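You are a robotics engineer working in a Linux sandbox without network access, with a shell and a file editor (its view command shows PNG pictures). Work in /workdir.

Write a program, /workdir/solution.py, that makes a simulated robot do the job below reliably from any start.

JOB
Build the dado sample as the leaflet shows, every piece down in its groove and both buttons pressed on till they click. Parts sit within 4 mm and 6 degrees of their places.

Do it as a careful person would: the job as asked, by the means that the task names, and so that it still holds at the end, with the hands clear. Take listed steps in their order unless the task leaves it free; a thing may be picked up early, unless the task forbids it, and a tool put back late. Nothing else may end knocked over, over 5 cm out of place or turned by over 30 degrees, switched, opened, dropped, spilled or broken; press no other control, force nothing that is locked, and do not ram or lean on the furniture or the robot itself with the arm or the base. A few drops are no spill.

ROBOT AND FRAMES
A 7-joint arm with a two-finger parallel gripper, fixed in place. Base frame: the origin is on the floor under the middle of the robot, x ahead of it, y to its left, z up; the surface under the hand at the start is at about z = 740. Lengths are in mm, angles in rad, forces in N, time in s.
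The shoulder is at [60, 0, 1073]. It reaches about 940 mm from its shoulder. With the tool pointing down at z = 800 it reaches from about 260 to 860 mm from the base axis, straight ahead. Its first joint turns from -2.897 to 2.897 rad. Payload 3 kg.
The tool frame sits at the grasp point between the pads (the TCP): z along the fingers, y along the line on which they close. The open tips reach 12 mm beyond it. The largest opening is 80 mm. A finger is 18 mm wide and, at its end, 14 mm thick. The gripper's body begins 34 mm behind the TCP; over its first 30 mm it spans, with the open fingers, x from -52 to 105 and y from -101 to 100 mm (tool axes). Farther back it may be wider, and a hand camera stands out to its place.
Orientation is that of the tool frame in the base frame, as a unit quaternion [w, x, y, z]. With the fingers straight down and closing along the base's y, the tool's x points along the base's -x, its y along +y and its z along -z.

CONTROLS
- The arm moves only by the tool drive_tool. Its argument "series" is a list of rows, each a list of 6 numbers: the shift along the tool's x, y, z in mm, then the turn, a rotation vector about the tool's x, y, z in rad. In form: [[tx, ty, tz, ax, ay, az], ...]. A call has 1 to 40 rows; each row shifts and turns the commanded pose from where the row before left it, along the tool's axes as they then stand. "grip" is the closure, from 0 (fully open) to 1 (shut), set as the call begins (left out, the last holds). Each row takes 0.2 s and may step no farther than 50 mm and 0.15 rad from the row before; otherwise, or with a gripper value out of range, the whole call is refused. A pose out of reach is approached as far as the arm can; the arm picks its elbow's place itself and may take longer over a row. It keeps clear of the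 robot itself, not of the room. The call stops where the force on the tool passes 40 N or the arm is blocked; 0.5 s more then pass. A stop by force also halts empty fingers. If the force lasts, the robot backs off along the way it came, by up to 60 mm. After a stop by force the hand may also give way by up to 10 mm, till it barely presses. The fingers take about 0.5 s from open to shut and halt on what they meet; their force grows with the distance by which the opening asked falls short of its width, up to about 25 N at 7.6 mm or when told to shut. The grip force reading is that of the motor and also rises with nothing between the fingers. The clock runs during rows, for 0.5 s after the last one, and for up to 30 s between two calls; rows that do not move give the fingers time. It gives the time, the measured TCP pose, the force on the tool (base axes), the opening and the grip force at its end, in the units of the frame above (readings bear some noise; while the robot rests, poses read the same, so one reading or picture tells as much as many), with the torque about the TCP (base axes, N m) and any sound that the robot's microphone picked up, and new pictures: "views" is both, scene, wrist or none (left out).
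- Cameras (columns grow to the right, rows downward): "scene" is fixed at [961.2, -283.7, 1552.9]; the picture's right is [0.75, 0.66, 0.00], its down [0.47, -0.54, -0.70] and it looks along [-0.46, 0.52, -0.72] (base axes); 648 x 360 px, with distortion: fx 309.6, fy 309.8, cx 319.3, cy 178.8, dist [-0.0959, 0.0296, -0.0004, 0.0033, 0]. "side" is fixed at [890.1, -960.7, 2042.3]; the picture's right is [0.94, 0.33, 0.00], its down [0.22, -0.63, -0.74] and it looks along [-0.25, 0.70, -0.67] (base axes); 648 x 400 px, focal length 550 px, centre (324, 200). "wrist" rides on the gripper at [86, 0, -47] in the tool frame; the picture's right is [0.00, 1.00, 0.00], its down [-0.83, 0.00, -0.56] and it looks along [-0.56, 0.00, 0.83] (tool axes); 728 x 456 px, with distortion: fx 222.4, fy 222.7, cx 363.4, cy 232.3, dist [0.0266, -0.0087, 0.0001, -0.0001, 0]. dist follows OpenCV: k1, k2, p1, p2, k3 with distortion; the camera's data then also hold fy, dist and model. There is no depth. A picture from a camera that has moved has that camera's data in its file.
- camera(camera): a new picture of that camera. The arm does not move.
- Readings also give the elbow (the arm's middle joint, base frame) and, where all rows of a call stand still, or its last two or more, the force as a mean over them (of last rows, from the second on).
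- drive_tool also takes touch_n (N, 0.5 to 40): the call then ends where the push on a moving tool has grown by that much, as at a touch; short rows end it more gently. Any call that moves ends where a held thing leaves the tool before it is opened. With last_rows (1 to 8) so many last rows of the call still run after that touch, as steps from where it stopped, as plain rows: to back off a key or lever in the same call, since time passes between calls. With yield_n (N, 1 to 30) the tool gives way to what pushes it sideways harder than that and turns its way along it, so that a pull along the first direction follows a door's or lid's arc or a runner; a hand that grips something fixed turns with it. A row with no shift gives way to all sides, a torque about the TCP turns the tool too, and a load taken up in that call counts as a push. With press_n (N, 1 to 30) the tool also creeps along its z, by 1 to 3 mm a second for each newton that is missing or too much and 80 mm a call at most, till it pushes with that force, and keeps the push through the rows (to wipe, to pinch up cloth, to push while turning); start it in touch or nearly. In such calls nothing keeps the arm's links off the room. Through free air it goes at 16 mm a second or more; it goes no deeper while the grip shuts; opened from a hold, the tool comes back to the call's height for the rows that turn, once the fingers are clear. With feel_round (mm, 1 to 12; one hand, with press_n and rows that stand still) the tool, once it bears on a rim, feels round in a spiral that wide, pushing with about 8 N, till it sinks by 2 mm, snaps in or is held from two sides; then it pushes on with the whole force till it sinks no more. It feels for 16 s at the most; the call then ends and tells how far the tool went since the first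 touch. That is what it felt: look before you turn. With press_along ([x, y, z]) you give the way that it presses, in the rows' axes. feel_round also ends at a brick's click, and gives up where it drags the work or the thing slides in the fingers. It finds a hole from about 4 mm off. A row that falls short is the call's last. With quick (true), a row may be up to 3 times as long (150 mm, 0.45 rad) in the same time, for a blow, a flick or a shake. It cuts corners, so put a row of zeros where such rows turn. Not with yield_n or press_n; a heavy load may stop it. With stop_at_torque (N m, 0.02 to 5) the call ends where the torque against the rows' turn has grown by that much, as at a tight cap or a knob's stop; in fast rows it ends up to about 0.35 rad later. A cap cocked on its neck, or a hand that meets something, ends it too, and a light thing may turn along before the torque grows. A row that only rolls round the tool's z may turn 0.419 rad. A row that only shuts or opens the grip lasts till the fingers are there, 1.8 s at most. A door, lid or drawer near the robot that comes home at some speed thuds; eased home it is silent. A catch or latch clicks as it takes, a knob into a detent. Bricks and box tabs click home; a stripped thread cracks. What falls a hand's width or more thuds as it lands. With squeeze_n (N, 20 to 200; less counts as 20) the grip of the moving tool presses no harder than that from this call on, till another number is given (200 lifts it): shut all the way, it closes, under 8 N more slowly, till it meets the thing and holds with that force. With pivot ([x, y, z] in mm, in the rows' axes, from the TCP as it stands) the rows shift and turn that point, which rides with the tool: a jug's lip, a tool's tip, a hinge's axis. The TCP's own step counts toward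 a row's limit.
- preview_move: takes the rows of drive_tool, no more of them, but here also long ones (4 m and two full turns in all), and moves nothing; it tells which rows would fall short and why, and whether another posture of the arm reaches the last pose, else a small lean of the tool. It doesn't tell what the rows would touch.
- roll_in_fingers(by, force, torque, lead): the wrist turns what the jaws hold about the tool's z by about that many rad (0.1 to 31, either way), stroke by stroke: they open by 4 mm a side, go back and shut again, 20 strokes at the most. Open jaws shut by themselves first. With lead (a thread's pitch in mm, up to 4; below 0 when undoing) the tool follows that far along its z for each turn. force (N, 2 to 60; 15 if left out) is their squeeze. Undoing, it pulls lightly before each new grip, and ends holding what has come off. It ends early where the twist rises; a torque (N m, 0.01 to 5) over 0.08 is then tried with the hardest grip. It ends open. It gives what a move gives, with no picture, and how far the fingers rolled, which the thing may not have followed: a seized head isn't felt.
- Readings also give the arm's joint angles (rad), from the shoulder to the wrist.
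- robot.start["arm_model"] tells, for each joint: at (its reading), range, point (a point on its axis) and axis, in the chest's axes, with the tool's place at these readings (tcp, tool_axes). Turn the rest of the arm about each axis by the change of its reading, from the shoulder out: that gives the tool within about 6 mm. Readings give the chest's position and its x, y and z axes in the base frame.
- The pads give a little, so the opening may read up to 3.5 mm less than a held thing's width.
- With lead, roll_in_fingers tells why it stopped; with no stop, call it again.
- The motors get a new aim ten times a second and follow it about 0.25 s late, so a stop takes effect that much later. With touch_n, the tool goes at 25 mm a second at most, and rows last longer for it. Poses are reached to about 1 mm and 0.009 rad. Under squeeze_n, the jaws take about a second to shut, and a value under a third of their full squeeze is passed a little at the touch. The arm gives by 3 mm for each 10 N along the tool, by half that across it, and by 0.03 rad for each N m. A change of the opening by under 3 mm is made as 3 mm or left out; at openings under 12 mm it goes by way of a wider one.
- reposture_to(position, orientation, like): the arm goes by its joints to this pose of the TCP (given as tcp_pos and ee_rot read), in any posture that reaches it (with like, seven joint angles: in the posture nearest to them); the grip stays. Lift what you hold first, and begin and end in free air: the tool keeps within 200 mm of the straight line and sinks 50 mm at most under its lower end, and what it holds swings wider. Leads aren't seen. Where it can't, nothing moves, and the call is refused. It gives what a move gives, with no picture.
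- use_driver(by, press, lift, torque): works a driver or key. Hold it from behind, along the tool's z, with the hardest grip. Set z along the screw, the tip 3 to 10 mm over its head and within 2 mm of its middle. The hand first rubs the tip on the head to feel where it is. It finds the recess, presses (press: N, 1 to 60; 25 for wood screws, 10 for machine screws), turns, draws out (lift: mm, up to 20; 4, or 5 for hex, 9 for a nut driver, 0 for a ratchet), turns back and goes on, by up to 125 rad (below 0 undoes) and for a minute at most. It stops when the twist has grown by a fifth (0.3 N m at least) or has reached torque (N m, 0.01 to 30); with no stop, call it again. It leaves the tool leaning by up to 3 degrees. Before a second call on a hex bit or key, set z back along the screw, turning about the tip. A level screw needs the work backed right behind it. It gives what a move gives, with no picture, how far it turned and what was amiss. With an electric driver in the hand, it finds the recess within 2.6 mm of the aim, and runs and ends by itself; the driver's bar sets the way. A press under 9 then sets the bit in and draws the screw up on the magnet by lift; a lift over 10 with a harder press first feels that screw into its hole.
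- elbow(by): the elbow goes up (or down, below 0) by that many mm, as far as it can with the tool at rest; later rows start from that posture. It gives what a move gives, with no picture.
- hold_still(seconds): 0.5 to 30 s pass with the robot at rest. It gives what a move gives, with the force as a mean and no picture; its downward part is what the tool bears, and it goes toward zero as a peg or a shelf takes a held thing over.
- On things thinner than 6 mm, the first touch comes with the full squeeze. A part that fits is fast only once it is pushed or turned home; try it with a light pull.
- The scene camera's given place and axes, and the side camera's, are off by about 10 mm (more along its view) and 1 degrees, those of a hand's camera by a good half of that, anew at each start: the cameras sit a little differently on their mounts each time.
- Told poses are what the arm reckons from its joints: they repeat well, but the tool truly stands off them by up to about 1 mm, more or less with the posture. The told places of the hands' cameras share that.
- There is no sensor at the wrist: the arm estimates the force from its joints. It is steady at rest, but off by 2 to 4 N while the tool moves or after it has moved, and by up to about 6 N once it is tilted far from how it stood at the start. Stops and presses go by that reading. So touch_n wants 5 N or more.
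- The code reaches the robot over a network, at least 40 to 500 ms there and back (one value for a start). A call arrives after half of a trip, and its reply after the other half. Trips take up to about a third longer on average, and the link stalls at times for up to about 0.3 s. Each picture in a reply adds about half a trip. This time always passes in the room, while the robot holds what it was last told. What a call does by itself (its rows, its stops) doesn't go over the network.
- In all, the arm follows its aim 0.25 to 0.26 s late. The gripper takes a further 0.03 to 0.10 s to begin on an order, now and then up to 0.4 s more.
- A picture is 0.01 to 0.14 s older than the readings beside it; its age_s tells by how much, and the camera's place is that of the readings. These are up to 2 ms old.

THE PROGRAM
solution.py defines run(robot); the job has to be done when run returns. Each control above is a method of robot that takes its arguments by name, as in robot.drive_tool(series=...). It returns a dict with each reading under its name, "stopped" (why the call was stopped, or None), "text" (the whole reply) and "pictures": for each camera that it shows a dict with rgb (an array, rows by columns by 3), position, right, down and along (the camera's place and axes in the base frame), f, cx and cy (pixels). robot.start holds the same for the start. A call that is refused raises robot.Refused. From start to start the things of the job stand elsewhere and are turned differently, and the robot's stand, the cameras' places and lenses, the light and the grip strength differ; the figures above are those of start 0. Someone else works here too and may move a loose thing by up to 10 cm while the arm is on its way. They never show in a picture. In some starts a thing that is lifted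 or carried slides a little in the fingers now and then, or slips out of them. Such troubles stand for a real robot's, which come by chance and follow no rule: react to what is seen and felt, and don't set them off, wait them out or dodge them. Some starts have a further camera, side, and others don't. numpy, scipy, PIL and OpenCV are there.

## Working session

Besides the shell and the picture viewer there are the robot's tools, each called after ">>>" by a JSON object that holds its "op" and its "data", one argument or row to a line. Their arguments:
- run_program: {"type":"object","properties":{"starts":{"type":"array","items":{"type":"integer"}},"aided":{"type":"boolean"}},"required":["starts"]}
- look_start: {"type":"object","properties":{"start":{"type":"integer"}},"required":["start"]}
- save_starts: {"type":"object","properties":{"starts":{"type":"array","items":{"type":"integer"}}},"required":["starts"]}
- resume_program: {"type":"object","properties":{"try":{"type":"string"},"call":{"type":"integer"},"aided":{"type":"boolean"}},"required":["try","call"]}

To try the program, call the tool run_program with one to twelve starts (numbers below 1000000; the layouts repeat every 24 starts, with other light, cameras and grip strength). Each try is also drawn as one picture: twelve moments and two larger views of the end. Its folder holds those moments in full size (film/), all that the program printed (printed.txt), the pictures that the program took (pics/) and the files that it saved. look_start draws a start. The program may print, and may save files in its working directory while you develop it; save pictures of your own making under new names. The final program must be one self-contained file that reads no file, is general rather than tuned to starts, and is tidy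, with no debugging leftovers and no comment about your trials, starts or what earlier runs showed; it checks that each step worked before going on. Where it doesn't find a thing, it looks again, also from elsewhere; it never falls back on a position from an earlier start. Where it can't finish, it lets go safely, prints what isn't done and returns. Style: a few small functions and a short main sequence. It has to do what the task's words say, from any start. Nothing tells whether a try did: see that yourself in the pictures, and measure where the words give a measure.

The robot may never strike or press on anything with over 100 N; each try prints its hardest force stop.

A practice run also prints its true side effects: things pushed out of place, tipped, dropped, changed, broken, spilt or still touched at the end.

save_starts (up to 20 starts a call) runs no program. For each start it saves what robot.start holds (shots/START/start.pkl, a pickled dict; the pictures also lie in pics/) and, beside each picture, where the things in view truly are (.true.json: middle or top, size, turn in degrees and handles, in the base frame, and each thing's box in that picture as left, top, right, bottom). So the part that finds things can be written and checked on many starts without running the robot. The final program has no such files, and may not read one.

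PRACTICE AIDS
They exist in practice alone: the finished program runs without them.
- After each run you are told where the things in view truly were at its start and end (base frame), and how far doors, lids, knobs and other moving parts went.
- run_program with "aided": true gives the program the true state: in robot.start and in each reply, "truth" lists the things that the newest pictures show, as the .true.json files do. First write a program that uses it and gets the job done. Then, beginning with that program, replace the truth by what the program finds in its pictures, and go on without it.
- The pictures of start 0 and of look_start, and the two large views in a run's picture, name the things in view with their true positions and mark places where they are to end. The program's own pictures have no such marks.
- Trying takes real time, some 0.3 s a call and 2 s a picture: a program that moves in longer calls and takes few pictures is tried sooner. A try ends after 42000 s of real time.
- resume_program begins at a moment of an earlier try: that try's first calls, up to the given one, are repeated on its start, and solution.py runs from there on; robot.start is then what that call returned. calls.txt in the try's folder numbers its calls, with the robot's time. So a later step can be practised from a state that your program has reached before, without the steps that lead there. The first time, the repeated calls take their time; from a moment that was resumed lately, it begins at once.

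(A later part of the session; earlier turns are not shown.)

View /workdir/runs/032_start32/film.png

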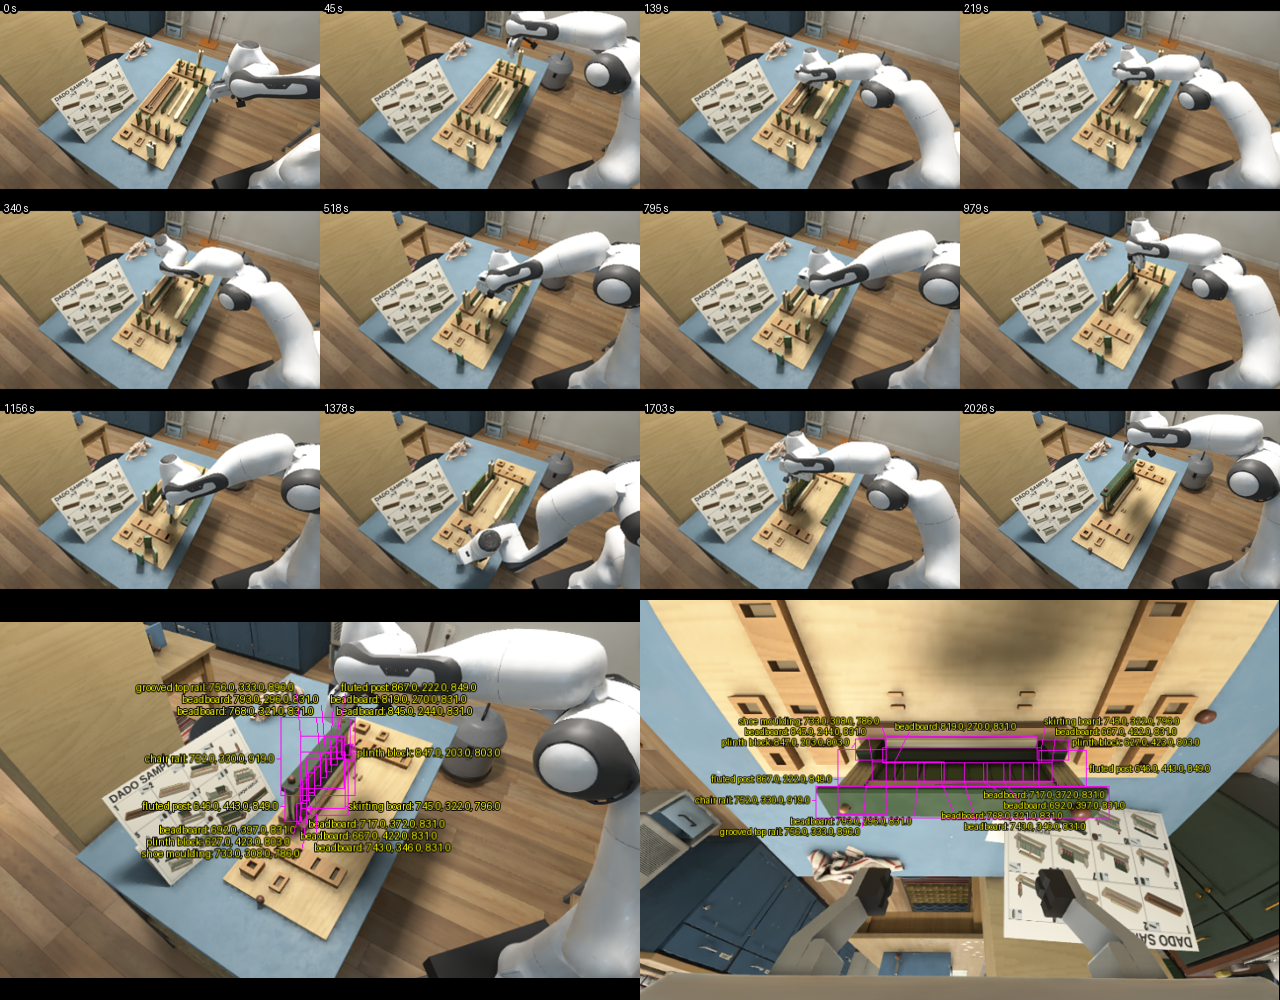

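```bash
cd /workdir && awk '$2>1030 && $2<1200' runs/032_start32/log.txt | cut -c1-200; sed -n 580,594p runs/032_start32/calls.log | cut -c1-330
```

```text
1374 1038 #76 held beadb 0.38 [0.2 -0.1 -0.5|0 2 -0] 0.56/0.31/0.38 0.55/0.11/0.38 0.55/0.34/0.37 2.0 [0.6 -0.1 -0.8|1 2 -0] base 0.28 [0.0 0.0 0.0|-0 0 -0] [0.3 -0.5 -0.6|-1 0 -1]
1381 1044    floor beadb [0.1 0.2 0.1|-3 -0 -1] True
1387 1047    plan beadb lean 0/0 gap 12.0/12.0 at [ -2.   0. 115.] w12 @(-18,0,79) tilt 0 yaw -0
1393 1057 #77 hover beadb 0.28 0.28 [5.7 0.3 -0.1|2 -1 -24]
1394 1057    plan beadb lean 0/0 gap 12.0/12.0 at [ -2.   0. 115.] w12 @(-18,0,79) tilt 0 yaw -0
1397 1061 #78 hover beadb 0.26 0.23 [0.2 0.2 -0.0|-0 -0 16]
1411 1079 #81 locate beadb 2.8 @(-156,-165,61) tilt 180 yaw 34 moved 6.0
1412 1079    plan beadb lean 0/0 gap 12.0/12.0 at [ -2.   0. 115.] w12 @(-18,0,79) tilt 0 yaw -0
1419 1090 #82 hover beadb 0.39 0.42 [0.1 0.0 0.0|-0 0 0]
1421 1097    down beadb [0.3 -0.2 -0.1|1 -1 -1] None 31.5
1423 1098    grip beadb [0.2 0.3 -1.7|-0 5 -1] 11.8 29.7
1431 1106 #83 held beadb 0.15 [-0.4 -0.3 -0.3|2 -0 -1] 0.06/0.13/0.15 0.08/0.14/0.15 0.11/0.11/0.17 2.3 [3.2 -0.4 9.1|2 21 -1] base 0.27 [-0.3 -0.1 -0.0|-0 -0 -1] [0.2 -0.2 0.0|4 -1 1]
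1437 1115 #84 held beadb 0.20 [0.5 0.2 0.2|-1 -0 0] 0.32/0.12/0.20 0.32/0.19/0.19 0.36/0.12/0.21 1.5 [8.5 0.2 11.7|-1 -141 0] base 0.33 [0.0 -0.0 0.0|-0 0 -0] [-0.3 -0.4 -0.1|1 -1 2]
1451 1123    floor beadb [0.3 -0.6 -6.4|1 4 -0] False
1462 1134 #85 base  0.31 [0.1 0.1 -0.0|-0 0 -1]
1465 1138 #86 base  0.35 [0.1 0.1 -0.0|-0 0 -1]
1479 1158 #89 locate beadb 2.8 @(-156,-164,61) tilt 0 yaw 33 moved 6.4
1480 1158    plan beadb lean 0/0 gap 12.0/12.0 at [ -2.   0. 115.] w12 @(-18,0,79) tilt 0 yaw -0
1485 1168 #90 hover beadb 0.39 0.45 [0.0 -0.0 -0.0|-0 0 1]
1489 1175    down beadb [0.2 0.2 -0.3|-6 6 -2] None 31.7
1492 1176    grip beadb [0.2 0.3 -0.6|-6 7 -2] 11.8 30.0
1508 1184 #91 held beadb 0.51 [-0.4 -0.1 -0.3|0 -0 -0] 0.65/0.37/0.51 0.64/0.10/0.52 0.64/0.23/0.50 1.8 [2.8 -0.1 -0.0|-1 -122 -0] base 0.29 [-0.2 -0.1 0.0|-0 -0 -1] [0.1 -0.2 0.1|1 -1 0]
660 1084.2 drive 2 [ 0. -0. -0.] {} q 0.58 0.30 0.04 2.06 -0.21 0.87 -0.99 at [536.2, 321.6, 925.9] F [-1.1, 1.4, -1.2] w 79.8 
661 1086.0 repos 1 [0 0 0] {} q 0.63 0.29 -0.01 2.09 -0.13 0.81 -0.41 at [532.6, 323.5, 920.0] F [-0.7, -0.4, 1.4] w 79.8 
662 1087.7 repos 1 [0 0 0] {} q 0.61 0.29 0.01 2.11 -0.07 0.77 0.20 at [530.4, 325.5, 915.3] F [-0.6, -0.5, 1.1] w 79.8 
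663 1089.4 repos 1 [0 0 0] {} q 0.61 0.28 0.00 2.14 -0.00 0.72 0.80 at [527.7, 325.2, 911.3] F [-0.4, 1.6, -0.3] w 79.8 
664 1090.5 drive 2 [-0.1  0.6  0.5] {} q 0.61 0.29 0.00 2.14 -0.00 0.72 0.79 at [528.0, 326.4, 909.9] F [0.6, 1.0, -0.2] w 79.8 
666 1092.4 drive 1 [ 0.  0. -0.] {'grip': 0.6} q 0.61 0.29 0.00 2.14 -0.00 0.72 0.79 at [528.0, 326.4, 910.0] F [0.6, 1.0, -0.2] w 31.5 
667 1093.9 drive 3 [-0.1 -1.3 11.4] {'touch_n': 10} q 0.61 0.30 0.00 2.15 -0.00 0.69 0.79 at [527.7, 325.3, 899.3] F [-1.0, 0.5, 2.2] w 31.5 
668 1096.7 drive 10 [-0.2 -0.1 33.7] {'touch_n': 6} q 0.61 0.37 0.00 2.15 -0.01 0.62 0.80 at [527.6, 325.0, 865.7] F [0.4, 1.0, -1.0] w 31.5 
669 1097.6 drive 1 [ 0. -0.  0.] {'grip': 1.0} q 0.60 0.37 0.01 2.15 0.00 0.63 0.79 at [527.8, 325.5, 867.3] F [-0.6, 0.1, -1.8] w 11.8 stopped in row 1: the force on the tool passed its limit at 85 N (the 
671 1099.3 drive 3 [  0.1   0.  -30. ] {} q 0.60 0.31 0.01 2.15 0.00 0.69 0.79 at [527.9, 325.2, 896.9] F [-0.8, 1.1, -1.3] w 12.8 
672 1101.2 drive 5 [   0.3    0.  -100. ] {} q 0.59 0.14 0.01 2.08 0.00 0.91 0.79 at [527.6, 325.2, 996.9] F [-0.3, 0.8, -2.3] w 12.8 
673 1103.0 repos 1 [0 0 0] {} q 0.57 0.47 -0.04 1.53 0.02 1.14 1.02 at [651.0, 353.1, 1023.3] F [-1.9, -1.2, 0.5] w 12.8 
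674 1104.8 repos 1 [0 0 0] {} q 0.49 0.81 -0.04 0.96 0.04 1.38 1.24 at [742.8, 345.9, 1029.0] F [-1.8, 0.9, 0.2] w 12.8 
675 1105.9 drive 2 [ 0.1 -0.6 -0.5] {} q 0.49 0.81 -0.04 0.96 0.04 1.38 1.24 at [742.5, 346.2, 1029.7] F [-2.3, 1.4, 0.2] w 12.8 
677 1108.1 drive 3 [  0.2  -0.1 -30. ] {} q 0.49 0.81 -0.04 0.89 0.03 1.45 1.24 at [742.0, 345.4, 1060.0] F [0.0, 0.6, 0.0] w 12.8 
```

```bash
cd /workdir && cat src/i_plan.py
```

```text
# ---------------------------------------------------------------- how to get a part to a place

PAD_AHEAD = 3.0
LEANS = (0, 10, 20, 27, 35, 45, 55, 63, 70, 80)
FINGER_GAPS = (10.0, 6.0, 4.0, 2.5)
WORK_ROOM = Boxes.of([(-290, 290, -200, -55, -20, 40)])
BEHIND = Boxes.of([(-300, 300, 40, 500, -100, 100)])
Hold = namedtuple("Hold", "tool width cost")  # the tool's pose in the part's frame and the width between the pads
Effort = namedtuple("Effort", "cost blockers room", defaults=([], NOTHING))
OUT_OF_REACH = Effort(np.inf)
Move = namedtuple("Move", "like hold place last blockers room")
Shove = namedtuple("Shove", "tool opening shift press")


@functools.cache
def holds_of(kind):
    shape, found = kind.shape, []
    for axis in np.flatnonzero(shape.size < 60)[:1 if kind.round else 3]:
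        spots = [(shape.middle[k],) if k == axis else values for k, values in enumerate(kind.spots)]
        for ranked, side, quarter, angle in itertools.product(itertools.product(*map(enumerate, spots)), (1, -1), range(4), LEANS):
            (ranks, spot), y, z = zip(*ranked), side * np.eye(3)[axis], np.eye(3)[axis - 1]
            tool = frame(spot, np.c_[np.cross(y, z), y, z]) @ turned(Y, 90 * quarter + angle) @ frame(-PAD_AHEAD * Z)
            end_in_sight = abs(spot[0]) < 20 or min(spot[0] * tool[0, [0, 2]]) > -1
            if end_in_sight and PALM.at(tool).gap(shape.bulk) > 2.5:
                found.append(Hold(tool, shape.size[axis], 0.1 * sum(ranks)))
    return found


def room_for(tool, width, obstacles):
    """The widest opening that leaves the fingers as much room outside as inside, and the hand's clearance then."""
    gaps = [hand_boxes(width + 2 * gap).at(tool).gap(obstacles, 12) for gap in FINGER_GAPS]
    best = np.argmax(np.minimum(gaps, FINGER_GAPS) + 0.01 * np.array(gaps))
    return width + 2 * FINGER_GAPS[best], gaps[best]


def rests_for(bench, part, keep_clear=NOTHING):
    """Poses in which the part can be put down for a while, on flat ground away from edges and tall things, each with a cost."""
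    shape, pitch, rests = part.kind.shape, 8, []
    plan = lattice((-596, 600, -316, 120), pitch)
    grid = apply(bench.kit, plan)
    spots, level = grid.reshape(-1, 3), bench.kit[2, 3] + 1
    spots[:, 2] = ground(Boxes.join([bench.boxes(part), BEHIND.grown(-30).at(bench.kit), keep_clear]), spots)
    cost = np.maximum(130 - pitch * ndimage.distance_transform_edt(grid[..., 2] < level + 50), 0).ravel() / 60
    cost += np.maximum(np.abs(np.linalg.norm(spots[:, :2], axis=1) - 540) - 100, 0) / 100
    cost += np.maximum(120 + Boxes.of([(*TABLE_SPAN[:4], -200, 200)]).depth(plan.reshape(-1, 3)), 0) / 60
    cost += np.linalg.norm(plan + 130 * Y, axis=2).ravel() / 600 + np.where(spots[:, 2] < level, 0, np.inf)
    for face, yaw in itertools.product(part.kind.faces + part.kind.ends, range(0, 360, 30)):
        R, lift = turned(Z, yaw)[:3, :3] @ face, np.abs(face[2]) @ shape.size / 2
        footprint = (np.abs(lattice((-200, 201, -200, 201), pitch) @ R) < shape.size / 2 + 12).all(2).astype(np.uint8)
        flat = cv2.morphologyEx(grid[..., 2], cv2.MORPH_GRADIENT, footprint, borderValue=0).ravel() < 1
        free = np.flatnonzero(flat & np.isfinite(cost) & (not part.kind.round or abs(face[2, 2]) > 0.9))
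        for k in free[fittest(spots[free] / 4, -cost[free], 4, 1)]:
            rests.append((frame(spots[k] + lift * Z, bench.kit[:3, :3] @ R) @ frame(-shape.middle), cost[k] + 6 * (lift > 100)))
    return rests + cradles(bench, part)


def cradles(bench, part):
    """Rests over the racks' empty slots: for a button on its side, where it can't roll, and for the top rail on a tenon."""
    if part.kind not in (BUTTON, TOP_RAIL):
        return []
    height, axis, yaws, cost = (26.8, X, (90, 270), 0.5) if part.kind is BUTTON else (154.5, Y, (0, 180), 6)
    spots = apply(bench.kit, [(x, y, height) for x in (-RACK_X, RACK_X) for y in RACK_YS[:2]])
    return [(frame(spot, bench.kit[:3, :3]) @ turned(Z, yaw) @ turned(axis, side) @ frame(-part.kind.shape.middle), cost)
            for spot in spots[ground(bench.boxes(part), spots) < bench.kit[2, 3] + 19] for yaw in yaws for side in (90, 270)]


def next_faces(bench, button):
    """Poses that take a button on towards its foot: from its head onto its side, and from there upright."""
    shape, goals = button.kind.shape, []
    rests = cradles(bench, button) if button.pose[2, 2] < -0.2 else [rest for rest in rests_for(bench, button) if rest[0][2, 2] > 0.9]
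    for (rest, cost), tip in itertools.product(rests, (0, 10, -10, 20, -20, 27, -27)):
        tipped = rest @ button.kind.about_middle(turned(X, tip))
        low, level = (apply(T, shape.corners)[:, 2].min() for T in (tipped, rest))
        if tipped[2, 2] > button.pose[2, 2] + 0.25:
            goals.append((shifted(tipped, (level - low) * Z), cost + abs(tip) / 30))
    return goals


def cheapest_way(cost, first, last):
    """The cost of the cheapest chain (place, hold), (next place, same hold), ... from a first place to a last, and the chain."""
    reach, trail, best, way = np.where(first, 0, np.inf).astype(cost.dtype), [], np.inf, []
    while len(trail) < 4 and reach.min() < best:
        trail.append((reach, (reach[:, None] + cost).min(0)))
        reach = (trail[-1][1] + cost).min(1)
        place = np.where(last, reach, np.inf).argmin()
        if last[place] and reach[place] < best:
            best, way = reach[place], []
            for before, held in trail[::-1]:
                hold = (held + cost[place]).argmin()
                way = [((before + cost[:, hold]).argmin(), hold), (place, hold)] + way
                place = way[0][0]
    return best, way


class Planner:
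    """Finds how to bring a part to one of some goals, by way of rests and with loose parts moved aside if need be."""

    def __init__(self, joints, bench, part, movable, mouth=0):
        self.joints, self.bench, self.part, self.holds = joints, bench, part, holds_of(part.kind)
        self.headroom = max(120, mouth + 38)
        self.movable = {other: other.boxes.grown(2.5 * (other.kind.shape.size[2] > 55)) for other in movable}
        self.fixed = bench.boxes(part, *movable)
        self.tools = np.array([hold.tool for hold in self.holds])

    def leanings(self, place):
        """For each hold, how far the hand leans and the part's weight twists it; infinite under the table or out of reach."""
        tools = place @ self.tools
        lowest = (tools[:, 2, :3] @ hand_boxes(30).corners().T).min(1) + tools[:, 2, 3]
        lean, tilt = np.arccos(np.clip(-tools[:, 2, 2], -1, 1)), np.abs(tools[:, 2, 1])
        lever = np.linalg.norm((tools[:, :3, 3] - apply(place, self.part.kind.shape.middle))[:, :2], axis=1)
        return np.where(((lowest > TABLE_Z) | (tilt > 0.1)) & (lean < 1.6) & (tilt < 0.65) & self.joints.within_reach(tools),
                        lean * (1 + lean) + 2 * tilt + lever / 40 + [hold.cost for hold in self.holds], np.inf)

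    def hand_at(self, place, hold):
        """The hand's boxes, or None if it would touch what can't be moved."""
        hand = hand_boxes(hold.width + 2 * FINGER_GAPS[-1]).at(place @ hold.tool)
        return hand if hand.gap(self.fixed, 2) > 1.2 and hand.gap(ROBOT_FOOT) > 25 else None

    def effort(self, place, hold, headroom=120):
        """How awkward this hold is there and above (infinite: can't be done), the loose parts in its way, and the room it takes."""
        tool, hand = place @ hold.tool, self.hand_at(place, hold)
        if not hand:
            return Effort(np.inf)
        strain = 0
        for height in (headroom, 50, 0):
            low = self.joints.posture(shifted(tool, height * Z))
            strain = max(strain, self.joints.strain(low))
            if strain > 2 or self.joints.links(low).gap(self.fixed) < 10:
                return OUT_OF_REACH
        room = Boxes.join([hand.grown(0.5), self.joints.links(low).grown(8)])
        lifted = self.part.kind.shape.bulk.at(shifted(place, 7 * Z)).grown(-2.5)
        blockers = [other for other, boxes in self.movable.items() if min(room.gap(boxes, 1), lifted.gap(other.boxes, 1)) < 0]
        staying = Boxes.join([self.fixed, *(boxes for other, boxes in self.movable.items() if other not in blockers)])
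        tight = max(0, 3 / (room_for(tool, hold.width, staying)[1] + 0.5) - 0.5)
        return Effort(tight + max(0, strain - 0.25) + 6 * len(blockers), blockers, room)

    def first_move(self, start, goals, rests):
        """The first move of the best way from a pose, if there is one, given (pose, cost) of the goals and of the rests."""
        alike, turns = self.part.kind.alike, self.tools[:, :3, :3]
        places, prices = zip(*[(start @ like, 0) for like in alike], *goals, *rests)
        cost = np.array([self.leanings(place) + price + 1.7 for place, price in zip(places, prices)], np.float32)
        for k, miss in itertools.product(range(len(alike)), self.part.misses):
            cost[k] += 3 * ((places[k][:3, :3] @ turns * miss[:3, :3]).sum((1, 2)) > 2.9)
        index, known, failures, best = np.arange(len(places)) - len(alike), {}, np.zeros(len(places)), (np.inf, [])
        last = (index >= 0) & (index < len(goals))
        while len(known) < 8000:
            least, way = cheapest_way(cost, index < 0, last)
            if best[0] <= least + 0.01 + len(known) / 1000:
                break
            for place, hold in sorted(set(way) - set(known)):
                effort = known[place, hold] = self.effort(places[place], self.holds[hold], self.headroom if last[place] else 120)
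                cost[place, hold] += effort.cost - 0.2
                cost[place] += 3 * (effort is OUT_OF_REACH) * (turns == turns[hold]).all((1, 2))
                if effort.cost == np.inf:
                    failures[place] += 1
                    if failures[place] == 40:
                        cost[place, [k for k in np.flatnonzero(cost[place] < np.inf) if not self.hand_at(places[place], self.holds[k])]] = np.inf
                    break
            else:
                best = min(best, (sum(cost[stop] for stop in way), way))
        way, efforts = best[1], [known[stop] for stop in best[1]]
        return way and Move(alike[way[0][0]], self.holds[way[0][1]], places[way[1][0]], len(way) == 2,
                            sum((e.blockers for e in efforts), []), Boxes.join(e.room for e in efforts))

    def touches(self, shift):
        """Where fingertips slide the part by a shift, behind it or on it, with their opening and the force to press with."""
        part, way, others = self.part, unit(shift), self.bench.boxes(self.part)
        corners, across = part.boxes.corners(), np.cross(unit(shift), Z)
        half, top, opening = np.ptp(corners @ way) / 2, corners[:, 2].max(), 80 * (np.ptp(corners @ across) > 120)
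        behind = part.middle * (1, 1, 0) - (half + 18) * way
        swept = lattice((-15, 35 + np.linalg.norm(shift), -15 - opening / 2, 16 + opening / 2), 3).reshape(-1, 3) @ (way, across, Z)
        floor = ground(others, behind + swept).max()
        if top > floor + 5 and np.abs(across @ part.pose[:3, :3]).max() > 0.98:
            yield behind + (floor + 1.7) * Z, opening, 0
        for ahead in (0, half - 9) * bool(half > 0.8 * np.ptp(corners[:, 2])):
            point = part.middle + ahead * way
            height = ground(part.boxes, point[None])[0]
            if height > part.middle[2]:
                yield point * (1, 1, 0) + height * Z, 0, 7

    def shove_by(self, shift):
        """How the hand can slide the part by a shift, if it can."""
        way, others = unit(shift), self.bench.boxes(self.part)
        for lean, (point, opening, press), yaw in itertools.product((0, 25, -25, 45, -45), self.touches(shift), (0, 180, 90, 270)):
            tool = tips_at(point, frame(rot=np.c_[way, np.cross(way, Z), -Z]) @ turned(Z, yaw) @ turned(Y, lean), opening)
            lead = hand_boxes(opening).at(tool).gap(self.part.boxes)
            path = [shifted(tool, k * (shift + (lead + 2) * way)) for k in np.linspace(0, 1, 8)]
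            if (lead > (-3 if press else 2) and not (opening and yaw % 180)
                    and all(hand_boxes(opening).at(T).gap(others) > 1 for T in path)
                    and all(self.joints.strain(self.joints.posture(T)) < 2 for T in (tool, path[-1], shifted(tool, 60 * Z)))):
                return Shove(tool, opening, (path[-1] - tool)[:3, 3], press)
        return None

    def first_shove(self, goals, rests):
        """The shortest slide over the ground after which there is a way, if there is one."""
        part, others = self.part, self.bench.boxes(self.part)
        heading = bearing_of(part.pose[:3, np.abs(part.pose[2, :3]).argmin()])
        for length, turn in itertools.product((10, 20, 32, 50, 75, 110), (0, 90, 180, 270, 45, 135, 225, 315)):
            shift = length * turned(Z, heading + turn)[:3, 0]
            end = levelled(part.kind, shifted(part.pose, shift), others)
            free = min(part.boxes.at(frame(k * shift + 3 * Z)).gap(others) for k in np.linspace(0, 1, 12)) > min(0, part.boxes.gap(others))
            on_table = Boxes.of([(*TABLE_SPAN[:4], -200, 200)]).at(self.bench.kit).depth(part.middle[None] + shift)[0] < -12
            if free and on_table and part.kind.shape.bulk.at(end).gap(others) > -1:
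                shove = self.shove_by(shift)
                if shove and self.first_move(end, goals, rests):
                    return shove
        return None

    def rest_for(self, hold, rests):
        """The best of the rests that can be reached with this hold, if any."""
        self.holds, self.tools = [hold], hold.tool[None]
        rests = sorted(((self.leanings(place)[0] + price, place) for place, price in rests), key=lambda rest: rest[0])
        return next((place for cost, place in rests if cost < np.inf and self.effort(place, hold).cost < np.inf), None)
```

```bash
cd /workdir && ls runs/032_start32 | head -20; grep -n "^ *669\|^ *726" runs/032_start32/calls.txt | cut -c1-600; grep -H "passed its limit" runs/0[23]*/calls.log | cut -c6-280; grep -o '"stopped in row[^}]*passed its limit[^}]*' runs/*/calls.log | head -3; grep -h "keys.*passed its limit" runs/*/calls.log | head -3
```

```text
calls.log
calls.txt
film
film.png
log.txt
pics
printed.txt
rec.pkl
solution.py
669:669 1097.6 s drive_tool
726:726 1176.3 s drive_tool
022_start2/calls.log:210 314.5 drive 3 [-1.6 -3.1 10.5] {} q 0.93 0.41 0.01 1.86 -0.01 0.86 1.74 at [435.4, 516.0, 941.8] F [-1.2, 0.0, 2.3] w 29.7 stopped in row 2: the force on the tool passed its limit at 49 N (the 
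022_start2/calls.log:   keys {'stopped in row 2': 'the force on the tool passed its limit at 49 N (the readings are from after the stop); the commanded pose is now the measured one', 'stops so far': '1, the hardest at 49 N'}
022_start2/calls.log:214 318.2 drive 3 [-1.2 -3.  10.3] {} q 0.93 0.41 0.01 1.85 -0.02 0.87 1.74 at [435.3, 516.6, 941.3] F [2.8, 0.3, 2.8] w 29.7 stopped in row 2: the force on the tool passed its limit at 47 N (the 
022_start2/calls.log:218 321.9 drive 3 [-0.2 -5.  10.1] {} q 0.94 0.38 0.01 1.91 -0.04 0.81 1.75 at [430.6, 513.5, 941.4] F [1.4, 2.0, 4.7] w 29.8 stopped in row 2: the force on the tool passed its limit at 50 N (the 
022_start2/calls.log:222 325.6 drive 3 [-1.1 -5.  10. ] {} q 0.95 0.36 0.01 1.95 -0.06 0.76 1.77 at [426.0, 512.3, 941.4] F [1.4, 0.4, 4.0] w 29.7 stopped in row 2: the force on the tool passed its limit at 48 N (the 
022_start2/calls.log:228 332.3 drive 3 [-1.6 -2.3  9.8] {} q 0.93 0.41 0.02 1.86 -0.01 0.87 1.74 at [435.2, 516.3, 941.0] F [0.2, 0.2, 5.3] w 29.8 stopped in row 2: the force on the tool passed its limit at 45 N (the 
022_start2/calls.log:231 335.7 drive 3 [-1.7 -2.7  9.7] {} q 0.92 0.41 0.02 1.86 -0.01 0.87 1.74 at [435.6, 517.0, 941.3] F [-0.3, 1.5, 5.5] w 29.8 stopped in row 2: the force on the tool passed its limit at 48 N (the 
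022_start2/calls.log:233 338.2 drive 3 [-1.1 -5.3 10. ] {} q 0.93 0.39 0.02 1.90 -0.02 0.82 1.74 at [432.5, 513.8, 941.6] F [1.0, 1.6, 6.6] w 29.7 stopped in row 3: the force on the tool passed its limit at 40 N (the 
022_start2/calls.log:235 340.7 drive 3 [-0.5 -5.5 10.5] {} q 0.93 0.36 0.02 1.94 -0.04 0.77 1.76 at [429.2, 511.2, 942.0] F [0.4, -0.2, 6.1] w 29.7 stopped in row 3: the force on the tool passed its limit at 42 N (the 
022_start2/calls.log:237 343.2 drive 3 [ 0.1 -5.1 10.6] {} q 0.95 0.34 0.01 1.98 -0.06 0.73 1.77 at [424.3, 509.4, 941.6] F [-1.0, 1.6, 5.7] w 29.7 stopped in row 3: the force on the tool passed its limit at 42 N (the 
022_start2/calls.log:242 349.6 drive 3 [-1.6 -2.2  9.6] {} q 0.92 0.41 0.02 1.86 -0.02 0.87 1.74 at [434.4, 515.6, 941.0] F [-1.2, 0.9, 8.3] w 29.7 stopped in row 2: the force on the tool passed its limit at 49 N (the 
022_start2/calls.log:245 353.0 drive 3 [-1.5 -2.6  9.6] {} q 0.92 0.41 0.02 1.86 -0.02 0.87 1.74 at [434.9, 515.8, 941.2] F [-0.5, 1.6, 8.6] w 29.7 stopped in row 2: the force on the tool passed its limit at 48 N (the 
022_start2/calls.log:248 356.4 drive 3 [-0.6 -5.4  9.8] {} q 0.93 0.38 0.02 1.91 -0.03 0.81 1.75 at [431.3, 513.3, 941.3] F [0.8, 0.4, 7.2] w 29.7 stopped in row 2: the force on the tool passed its limit at 52 N (the 
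022_start2/calls.log:250 359.0 drive 3 [ 0.  -5.4 10.2] {} q 0.93 0.36 0.02 1.95 -0.04 0.77 1.76 at [427.7, 510.3, 941.8] F [0.7, 2.6, 8.0] w 29.7 stopped in row 3: the force on the tool passed its limit at 40 N (the 
022_start2/calls.log:256 366.7 drive 3 [-1.  -3.3  9.5] {} q 0.91 0.41 0.03 1.86 -0.01 0.87 1.74 at [436.5, 515.5, 941.3] F [0.1, 0.3, 8.6] w 29.8 stopped in row 2: the force on the tool passed its limit at 47 N (the 
022_start2/calls.log:258 369.3 drive 3 [-1.6 -2.2 10. ] {} q 0.91 0.41 0.03 1.85 -0.01 0.88 1.74 at [436.6, 516.1, 941.2] F [-0.7, 1.1, 9.1] w 29.7 stopped in row 3: the force on the tool passed its limit at 41 N (the 
022_start2/calls.log:260 372.0 drive 3 [-0.7 -4.8 10. ] {} q 0.92 0.39 0.03 1.89 -0.02 0.84 1.74 at [434.0, 513.9, 941.4] F [1.1, 0.2, 5.5] w 29.7 stopped in row 3: the force on the tool passed its limit at 41 N (the 
022_start2/calls.log:262 374.5 drive 3 [-0.6 -5.  10.2] {} q 0.92 0.37 0.03 1.93 -0.04 0.80 1.75 at [430.3, 511.6, 941.8] F [-0.4, 2.8, 7.4] w 29.7 stopped in row 3: the force on the tool passed its limit at 42 N (the 
022_start2/calls.log:264 376.9 drive 3 [-0.3 -4.7 10.5] {} q 0.93 0.36 0.03 1.96 -0.05 0.76 1.77 at [427.7, 510.0, 941.7] F [-0.4, 1.3, 7.8] w 29.7 stopped in row 3: the force on the tool passed its limit at 42 N (the 
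022_start2/calls.log:270 384.7 drive 3 [-1.8 -1.9  9.4] {} q 0.91 0.41 0.04 1.86 -0.02 0.87 1.74 at [434.3, 516.4, 941.1] F [0.2, 1.0, 8.8] w 29.8 stopped in row 2: the force on the tool passed its limit at 49 N (the 
022_start2/calls.log:273 388.1 drive 3 [-0.7 -2.8  9.7] {} q 0.91 0.41 0.04 1.86 -0.01 0.87 1.74 at [435.6, 516.1, 941.0] F [1.1, 0.9, 8.4] w 29.8 stopped in row 2: the force on the tool passed its limit at 49 N (the 
022_start2/calls.log:276 391.5 drive 3 [-1.  -4.5 10. ] {} q 0.91 0.39 0.04 1.90 -0.03 0.83 1.75 at [432.2, 514.1, 941.3] F [0.6, 2.1, 8.1] w 29.7 stopped in row 1: the force on the tool passed its limit at 46 N (the 
022_start2/calls.log:   keys {'stopped in row 1': 'the force on the tool passed its limit at 46 N (the readings are from after the stop); the commanded pose is now the measured one'}
022_start2/calls.log:278 393.9 drive 3 [-0.8 -4.8 10. ] {} q 0.92 0.37 0.03 1.93 -0.04 0.79 1.76 at [429.1, 511.7, 941.5] F [0.1, 1.3, 9.4] w 29.7 stopped in row 3: the force on the tool passed its limit at 42 N (the 
022_start2/calls.log:284 401.8 drive 3 [-1.4 -2.8  9.2] {} q 0.90 0.41 0.04 1.85 -0.02 0.87 1.74 at [436.8, 516.3, 941.1] F [0.1, 0.3, 8.0] w 29.8 stopped in row 2: the force on the tool passed its limit at 49 N (the 
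022_start2/calls.log:286 404.2 drive 3 [-0.6 -2.3  9.7] {} q 0.90 0.41 0.04 1.86 -0.02 0.86 1.74 at [436.0, 516.2, 941.2] F [-0.4, 1.5, 8.2] w 29.8 stopped in row 3: the force on the tool passed its limit at 40 N (the 
022_start2/calls.log:288 406.8 drive 3 [-0.4 -3.9  9.7] {} q 0.91 0.40 0.04 1.87 -0.03 0.85 1.75 at [434.4, 515.3, 941.2] F [-0.9, 1.4, 7.1] w 29.7 stopped in row 3: the force on the tool passed its limit at 41 N (the 
022_start2/calls.log:290 409.4 drive 3 [-0.1 -4.8  9.9] {} q 0.92 0.38 0.04 1.91 -0.04 0.81 1.76 at [431.2, 513.6, 941.2] F [-0.5, 1.0, 8.4] w 29.7 stopped in row 3: the force on the tool passed its limit at 42 N (the 
022_start2/calls.log:292 411.9 drive 3 [-0.  -3.6 10.3] {} q 0.92 0.37 0.03 1.93 -0.06 0.79 1.78 at [428.3, 513.3, 941.0] F [-0.7, 0.8, 10.7] w 29.8 stopped in row 3: the force on the tool passed its limit at 42 N (the 
022_start2/calls.log:298 419.6 drive 3 [-1.6 -2.3  9.5] {} q 0.90 0.41 0.04 1.87 -0.02 0.86 1.74 at [434.6, 514.9, 941.0] F [-1.4, 2.7, 7.8] w 29.7 stopped in row 2: the force on the tool passed its limit at 46 N (the 
022_start2/calls.log:300 422.2 drive 3 [-1.  -2.1  9.7] {} q 0.90 0.41 0.04 1.86 -0.02 0.87 1.74 at [435.3, 515.0, 940.9] F [0.2, 3.0, 8.3] w 29.8 stopped in row 3: the force on the tool passed its limit at 40 N (the 
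022_start2/calls.log:302 424.8 drive 3 [-1.2 -4.5  9.8] {} q 0.90 0.39 0.04 1.89 -0.03 0.84 1.75 at [432.7, 513.9, 941.1] F [-0.4, 1.3, 8.1] w 29.7 stopped in row 3: the force on the tool passed its limit at 40 N (the 
022_start2/calls.log:304 427.4 drive 3 [-0.8 -4.9  9.9] {} q 0.91 0.37 0.04 1.92 -0.04 0.81 1.76 at [429.9, 511.3, 941.4] F [-1.7, 0.8, 6.1] w 29.7 stopped in row 3: the force on the tool passed its limit at 42 N (the 
022_start2/calls.log:306 429.9 drive 3 [-0.4 -4.4 10.2] {} q 0.91 0.36 0.04 1.95 -0.05 0.77 1.77 at [427.4, 510.2, 941.5] F [-0.3, -0.6, 6.9] w 29.8 stopped in row 3: the force on the tool passed its limit at 42 N (the 
022_start2/calls.log:311 436.5 drive 3 [-2.4 -0.9 10. ] {} q 0.89 0.41 0.05 1.85 -0.02 0.87 1.74 at [437.1, 514.4, 941.0] F [0.4, -0.5, 8.2] w 29.8 stopped in row 3: the force on the tool passed its limit at 41 N (the 
022_start2/calls.log:314 440.0 drive 3 [-1.2 -2.   9.3] {} q 0.90 0.41 0.05 1.86 -0.03 0.86 1.74 at [436.2, 514.6, 941.0] F [0.5, 2.4, 8.8] w 29.8 stopped in row 2: the force on the tool passed its limit at 49 N (the 
022_start2/calls.log:317 443.5 drive 3 [-1.3 -4.7  9.7] {} q 0.90 0.39 0.05 1.89 -0.03 0.84 1.75 at [434.8, 513.8, 941.4] F [0.0, 1.3, 7.9] w 29.8 stopped in row 2: the force on the tool passed its limit at 51 N (the 
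022_start2/calls.log:319 446.0 drive 3 [-0.9 -5.7 10.3] {} q 0.90 0.37 0.05 1.93 -0.04 0.79 1.75 at [431.5, 510.4, 941.7] F [0.3, 2.3, 6.9] w 29.7 stopped in row 3: the force on the tool passed its limit at 44 N (the 
022_start2/calls.log:321 448.5 drive 3 [-0.4 -4.6 10.6] {} q 0.91 0.35 0.04 1.96 -0.05 0.76 1.77 at [428.7, 508.7, 941.8] F [-1.0, 1.7, 6.6] w 29.8 stopped in row 3: the force on the tool passed its limit at 43 N (the 
022_start2/calls.log:326 455.1 drive 3 [-2.2 -1.8  9.2] {} q 0.90 0.41 0.05 1.85 -0.03 0.87 1.75 at [433.9, 517.2, 940.3] F [0.1, 0.2, 10.4] w 29.8 stopped in row 2: the force on the tool passed its limit at 49 N (the 
022_start2/calls.log:328 457.5 drive 3 [-1.9 -1.1  9.4] {} q 0.89 0.41 0.06 1.85 -0.03 0.87 1.75 at [434.2, 517.3, 940.6] F [-0.9, -0.1, 7.7] w 29.8 stopped in row 3: the force on the tool passed its limit at 40 N (the 
022_start2/calls.log:331 460.9 drive 3 [-1.6 -3.6  9.5] {} q 0.89 0.39 0.06 1.89 -0.03 0.84 1.75 at [432.5, 515.0, 941.1] F [-0.2, 2.5, 7.3] w 29.8 stopped in row 2: the force on the tool passed its limit at 48 N (the 
022_start2/calls.log:333 463.5 drive 3 [-1.  -4.7  9.9] {} q 0.90 0.38 0.05 1.92 -0.04 0.80 1.76 at [429.7, 512.4, 941.3] F [0.9, 0.8, 7.6] w 29.7 stopped in row 3: the force on the tool passed its limit at 43 N (the 
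022_start2/calls.log:335 466.1 drive 3 [-0.5 -4.6 10. ] {} q 0.90 0.36 0.05 1.95 -0.05 0.77 1.77 at [427.1, 511.0, 941.4] F [1.0, 2.1, 5.6] w 29.8 stopped in row 3: the force on the tool passed its limit at 42 N (the 
022_start2/calls.log:340 472.4 drive 3 [-2.  -2.9  9. ] {} q 0.89 0.41 0.06 1.85 -0.03 0.87 1.75 at [435.9, 517.0, 940.9] F [-1.2, 1.3, 9.5] w 29.8 stopped in row 2: the force on the tool passed its limit at 48 N (the 
022_start2/calls.log:342 475.0 drive 3 [-1.8 -2.5  9.3] {} q 0.89 0.41 0.06 1.85 -0.03 0.87 1.75 at [436.4, 517.5, 940.5] F [-2.1, 1.8, 8.2] w 29.8 stopped in row 3: the force on the tool passed its limit at 40 N (the 
022_start2/calls.log:344 477.5 drive 3 [-1.1 -3.1  9.4] {} q 0.89 0.41 0.06 1.87 -0.03 0.85 1.75 at [435.1, 515.8, 940.8] F [-0.9, 2.3, 7.7] w 29.8 stopped in row 3: the force on the tool passed its limit at 40 N (the 
022_start2/calls.log:346 480.1 drive 3 [-0.6 -3.7  9.6] {} q 0.89 0.39 0.05 1.89 -0.04 0.83 1.76 at [432.8, 514.2, 941.0] F [-1.2, 1.7, 8.3] w 29.8 stopped in row 3: the force on the tool passed its limit at 40 N (the 
022_start2/calls.log:348 482.5 drive 3 [-0.8 -4.   9.8] {} q 0.90 0.38 0.05 1.92 -0.05 0.80 1.77 at [430.9, 513.2, 941.1] F [-1.0, 0.6, 9.1] w 29.8 stopped in row 3: the force on the tool passed its limit at 41 N (the 
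022_start2/calls.log:354 490.4 drive 3 [-1.  -2.6  9.7] {} q 0.89 0.40 0.06 1.87 -0.03 0.86 1.74 at [434.2, 514.0, 941.0] F [0.6, -1.3, 7.0] w 29.7 stopped in row 2: the force on the tool passed its limit at 48 N (the 
022_start2/calls.log:356 493.0 drive 3 [-0.9 -2.4  9.6] {} q 0.89 0.41 0.06 1.86 -0.04 0.87 1.76 at [434.2, 515.3, 940.6] F [0.1, 1.2, 9.0] w 29.7 stopped in row 3: the force on the tool passed its limit at 40 N (the 
022_start2/calls.log:358 495.6 drive 3 [-0.5 -3.7  9.6] {} q 0.89 0.39 0.06 1.88 -0.04 0.85 1.76 at [432.7, 513.7, 940.9] F [0.4, 1.8, 8.0] w 29.7 stopped in row 3: the force on the tool passed its limit at 40 N (the 
022_start2/calls.log:360 498.1 drive 3 [-0.6 -4.2 10. ] {} q 0.90 0.38 0.06 1.91 -0.05 0.81 1.77 at [429.9, 511.7, 941.3] F [0.0, 1.2, 10.4] w 29.7 stopped in row 3: the force on the tool passed its limit at 41 N (the 
022_start2/calls.log:362 500.5 drive 3 [ 0.  -4.   9.7] {} q 0.90 0.36 0.05 1.94 -0.06 0.78 1.78 at [427.4, 510.9, 940.9] F [-0.7, 0.6, 8.6] w 29.8 stopped in row 3: the force on the tool passed its limit at 41 N (the 
022_start2/calls.log:368 508.3 drive 3 [-0.8 -1.9  9.4] {} q 0.88 0.41 0.06 1.87 -0.04 0.86 1.75 at [437.5, 513.3, 941.0] F [-0.2, 2.4, 8.8] w 30.0 stopped in row 2: the force on the tool passed its limit at 48 N (the 
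022_start2/calls.log:370 510.9 drive 3 [-0.6 -2.2  9.7] {} q 0.88 0.41 0.06 1.86 -0.03 0.87 1.74 at [437.1, 514.3, 941.0] F [-0.9, 0.0, 8.0] w 29.8 stopped in row 3: the force on the tool passed its limit at 40 N (the 
022_start2/calls.log:372 513.7 drive 3 [-0.5 -3.7  9.6] {} q 0.88 0.40 0.06 1.88 -0.04 0.85 1.75 at [435.5, 513.6, 941.0] F [-0.3, 2.6, 8.8] w 29.8 stopped in row 3: the force on the tool passed its limit at 41 N (the 
022_start2/calls.log:374 516.2 drive 3 [-1.  -4.7 10. ] {} q 0.89 0.38 0.06 1.91 -0.05 0.81 1.76 at [432.4, 510.9, 941.3] F [-0.2, 1.3, 8.9] w 29.8 stopped in row 3: the force on the tool passed its limit at 43 N (the 
022_start2/calls.log:376 518.7 drive 3 [-0.9 -4.1 10.1] {} q 0.89 0.36 0.06 1.94 -0.06 0.78 1.77 at [430.9, 509.3, 941.6] F [0.2, 1.4, 8.7] w 29.8 stopped in row 3: the force on the tool passed its limit at 42 N (the 
022_start2/calls.log:382 526.5 drive 3 [-2.  -1.8  8.9] {} q 0.89 0.41 0.07 1.86 -0.04 0.86 1.76 at [433.2, 517.3, 940.3] F [0.6, 1.4, 9.9] w 29.8 stopped in row 2: the force on the tool passed its limit at 48 N (the 
022_start2/calls.log:385 530.0 drive 3 [-2.  -2.2  9. ] {} q 0.89 0.41 0.07 1.85 -0.04 0.87 1.76 at [433.5, 517.8, 940.4] F [-1.0, 1.7, 8.9] w 29.8 stopped in row 2: the force on the tool passed its limit at 50 N (the 
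022_start2/calls.log:388 533.4 drive 3 [-0.7 -4.5  8.9] {} q 0.89 0.39 0.06 1.89 -0.05 0.83 1.77 at [430.7, 515.9, 940.8] F [-1.6, 1.0, 6.5] w 29.7 stopped in row 2: the force on the tool passed its limit at 47 N (the 
022_start2/calls.log:390 536.0 drive 3 [-0.6 -4.7  9.5] {} q 0.90 0.38 0.06 1.92 -0.06 0.80 1.78 at [427.6, 514.0, 940.7] F [-1.1, 2.5, 5.7] w 29.7 stopped in row 3: the force on the tool passed its limit at 41 N (the 
025_start14/calls.log:955 1518.0 drive 1 [ 0. -0.  0.] {'grip': 1.0} q 0.38 0.26 0.01 2.32 0.00 0.56 1.16 at [545.0, 193.9, 867.6] F [-1.0, 1.2, 0.2] w 19.2 stopped in row 1: the force on the tool passed its limit at 40 N (the 
025_start7/calls.log:553 821.8 drive 3 [ 3.  -0.8  1.4] {'touch_n': 10} q 0.81 0.68 0.33 1.84 -1.96 0.37 2.07 at [341.2, 631.5, 844.9] F [2.7, -0.3, 0.7] w 30.2 stopped in row 3: the force on the tool passed its limit at 41 N (the 
025_start7/calls.log:618 904.2 drive 11 [11.5 -0.5 11.8] {'touch_n': 6} q 0.73 0.71 0.41 1.83 -1.99 0.37 2.05 at [342.4, 631.6, 840.2] F [0.2, -1.1, 0.1] w 30.2 stopped in row 6: the force on the tool passed its limit at 43 N (the 
025_start7/calls.log:706 1013.9 drive 11 [11.5 -0.5 11.8] {'touch_n': 6} q 0.70 0.71 0.46 1.85 -1.99 0.41 2.05 at [338.8, 630.5, 840.3] F [1.4, -1.3, 1.5] w 30.2 stopped in row 5: the force on the tool passed its limit at 41 N (the 
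025_start7/calls.log:736 1051.5 drive 11 [11.4 -0.5 11.9] {'touch_n': 6} q 0.69 0.72 0.47 1.84 -1.97 0.41 2.02 at [337.9, 633.5, 840.1] F [1.8, -0.7, 1.8] w 30.2 stopped in row 5: the force on the tool passed its limit at 42 N (the 
028_start1/calls.log:113 200.9 drive 18 [ 0.1 -0.2 44. ] {'touch_n': 6} q 1.02 0.31 0.01 2.75 -0.04 0.07 0.26 at [250.2, 323.5, 764.4] F [-1.0, -2.0, 0.9] w 79.9 stopped in row 17: the force on the tool passed its limit at 42 N (the
028_start13/calls.log:64 117.3 drive 10 [  0.1 -20.   -0.1] {'press_n': 7} q 0.28 0.27 0.02 2.71 -0.00 0.15 -0.48 at [436.5, 119.7, 783.3] F [0.1, -0.9, 2.1] w 0.0 stopped in row 8: the force on the tool passed its limit at 40 N (the 
030_start7/calls.log:911 1370.2 drive 1 [ 0. -0.  0.] {'grip': 1.0} q 0.21 0.38 -0.02 2.13 0.02 0.63 -0.58 at [624.1, 114.6, 868.0] F [0.6, -1.5, 3.7] w 11.1 stopped in row 1: the force on the tool passed its limit at 40 N (the 
032_start17/calls.log:497 734.3 drive 3 [2.4 0.6 4.5] {'touch_n': 10} q -0.56 0.77 0.18 1.71 0.58 0.20 -1.00 at [741.6, -307.9, 845.2] F [-1.3, 1.6, 5.7] w 30.1 stopped in row 3: the force on the tool passed its limit at 42 N (the 
032_start17/calls.log:503 741.7 drive 3 [3.3 2.  5. ] {'touch_n': 10} q -0.56 0.77 0.19 1.70 0.57 0.20 -1.00 at [743.9, -306.0, 845.5] F [-4.6, 1.7, 5.7] w 30.1 stopped in row 3: the force on the tool passed its limit at 42 N (the 
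032_start17/calls.log:811 1171.9 drive 1 [0. 0. 0.] {'grip': 1.0} q -0.61 0.71 -0.02 1.56 0.02 0.86 0.93 at [630.8, -412.9, 867.7] F [-0.8, -0.2, -0.3] w 11.5 stopped in row 1: the force on the tool passed its limit at 40 N (the 
032_start32/calls.log:669 1097.6 drive 1 [ 0. -0.  0.] {'grip': 1.0} q 0.60 0.37 0.01 2.15 0.00 0.63 0.79 at [527.8, 325.5, 867.3] F [-0.6, 0.1, -1.8] w 11.8 stopped in row 1: the force on the tool passed its limit at 85 N (the 
032_start32/calls.log:726 1176.3 drive 1 [0. 0. 0.] {'grip': 1.0} q 0.61 0.37 -0.00 2.15 0.02 0.62 0.80 at [528.2, 326.6, 866.4] F [-1.5, 0.1, 1.9] w 11.8 stopped in row 1: the force on the tool passed its limit at 40 N (the 
032_start35/calls.log:779 1330.7 drive 1 [0. 0. 0.] {'grip': 1.0} q 1.22 0.43 -0.01 2.04 0.01 0.66 -2.72 at [272.8, 559.1, 867.7] F [0.7, -0.2, 1.7] w 11.7 stopped in row 1: the force on the tool passed its limit at 40 N (the 
   keys {'stopped in row 2': 'the force on the tool passed its limit at 49 N (the readings are from after the stop); the commanded pose is now the measured one', 'stops so far': '1, the hardest at 49 N'}
   keys {'stopped in row 1': 'the force on the tool passed its limit at 46 N (the readings are from after the stop); the commanded pose is now the measured one'}
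```

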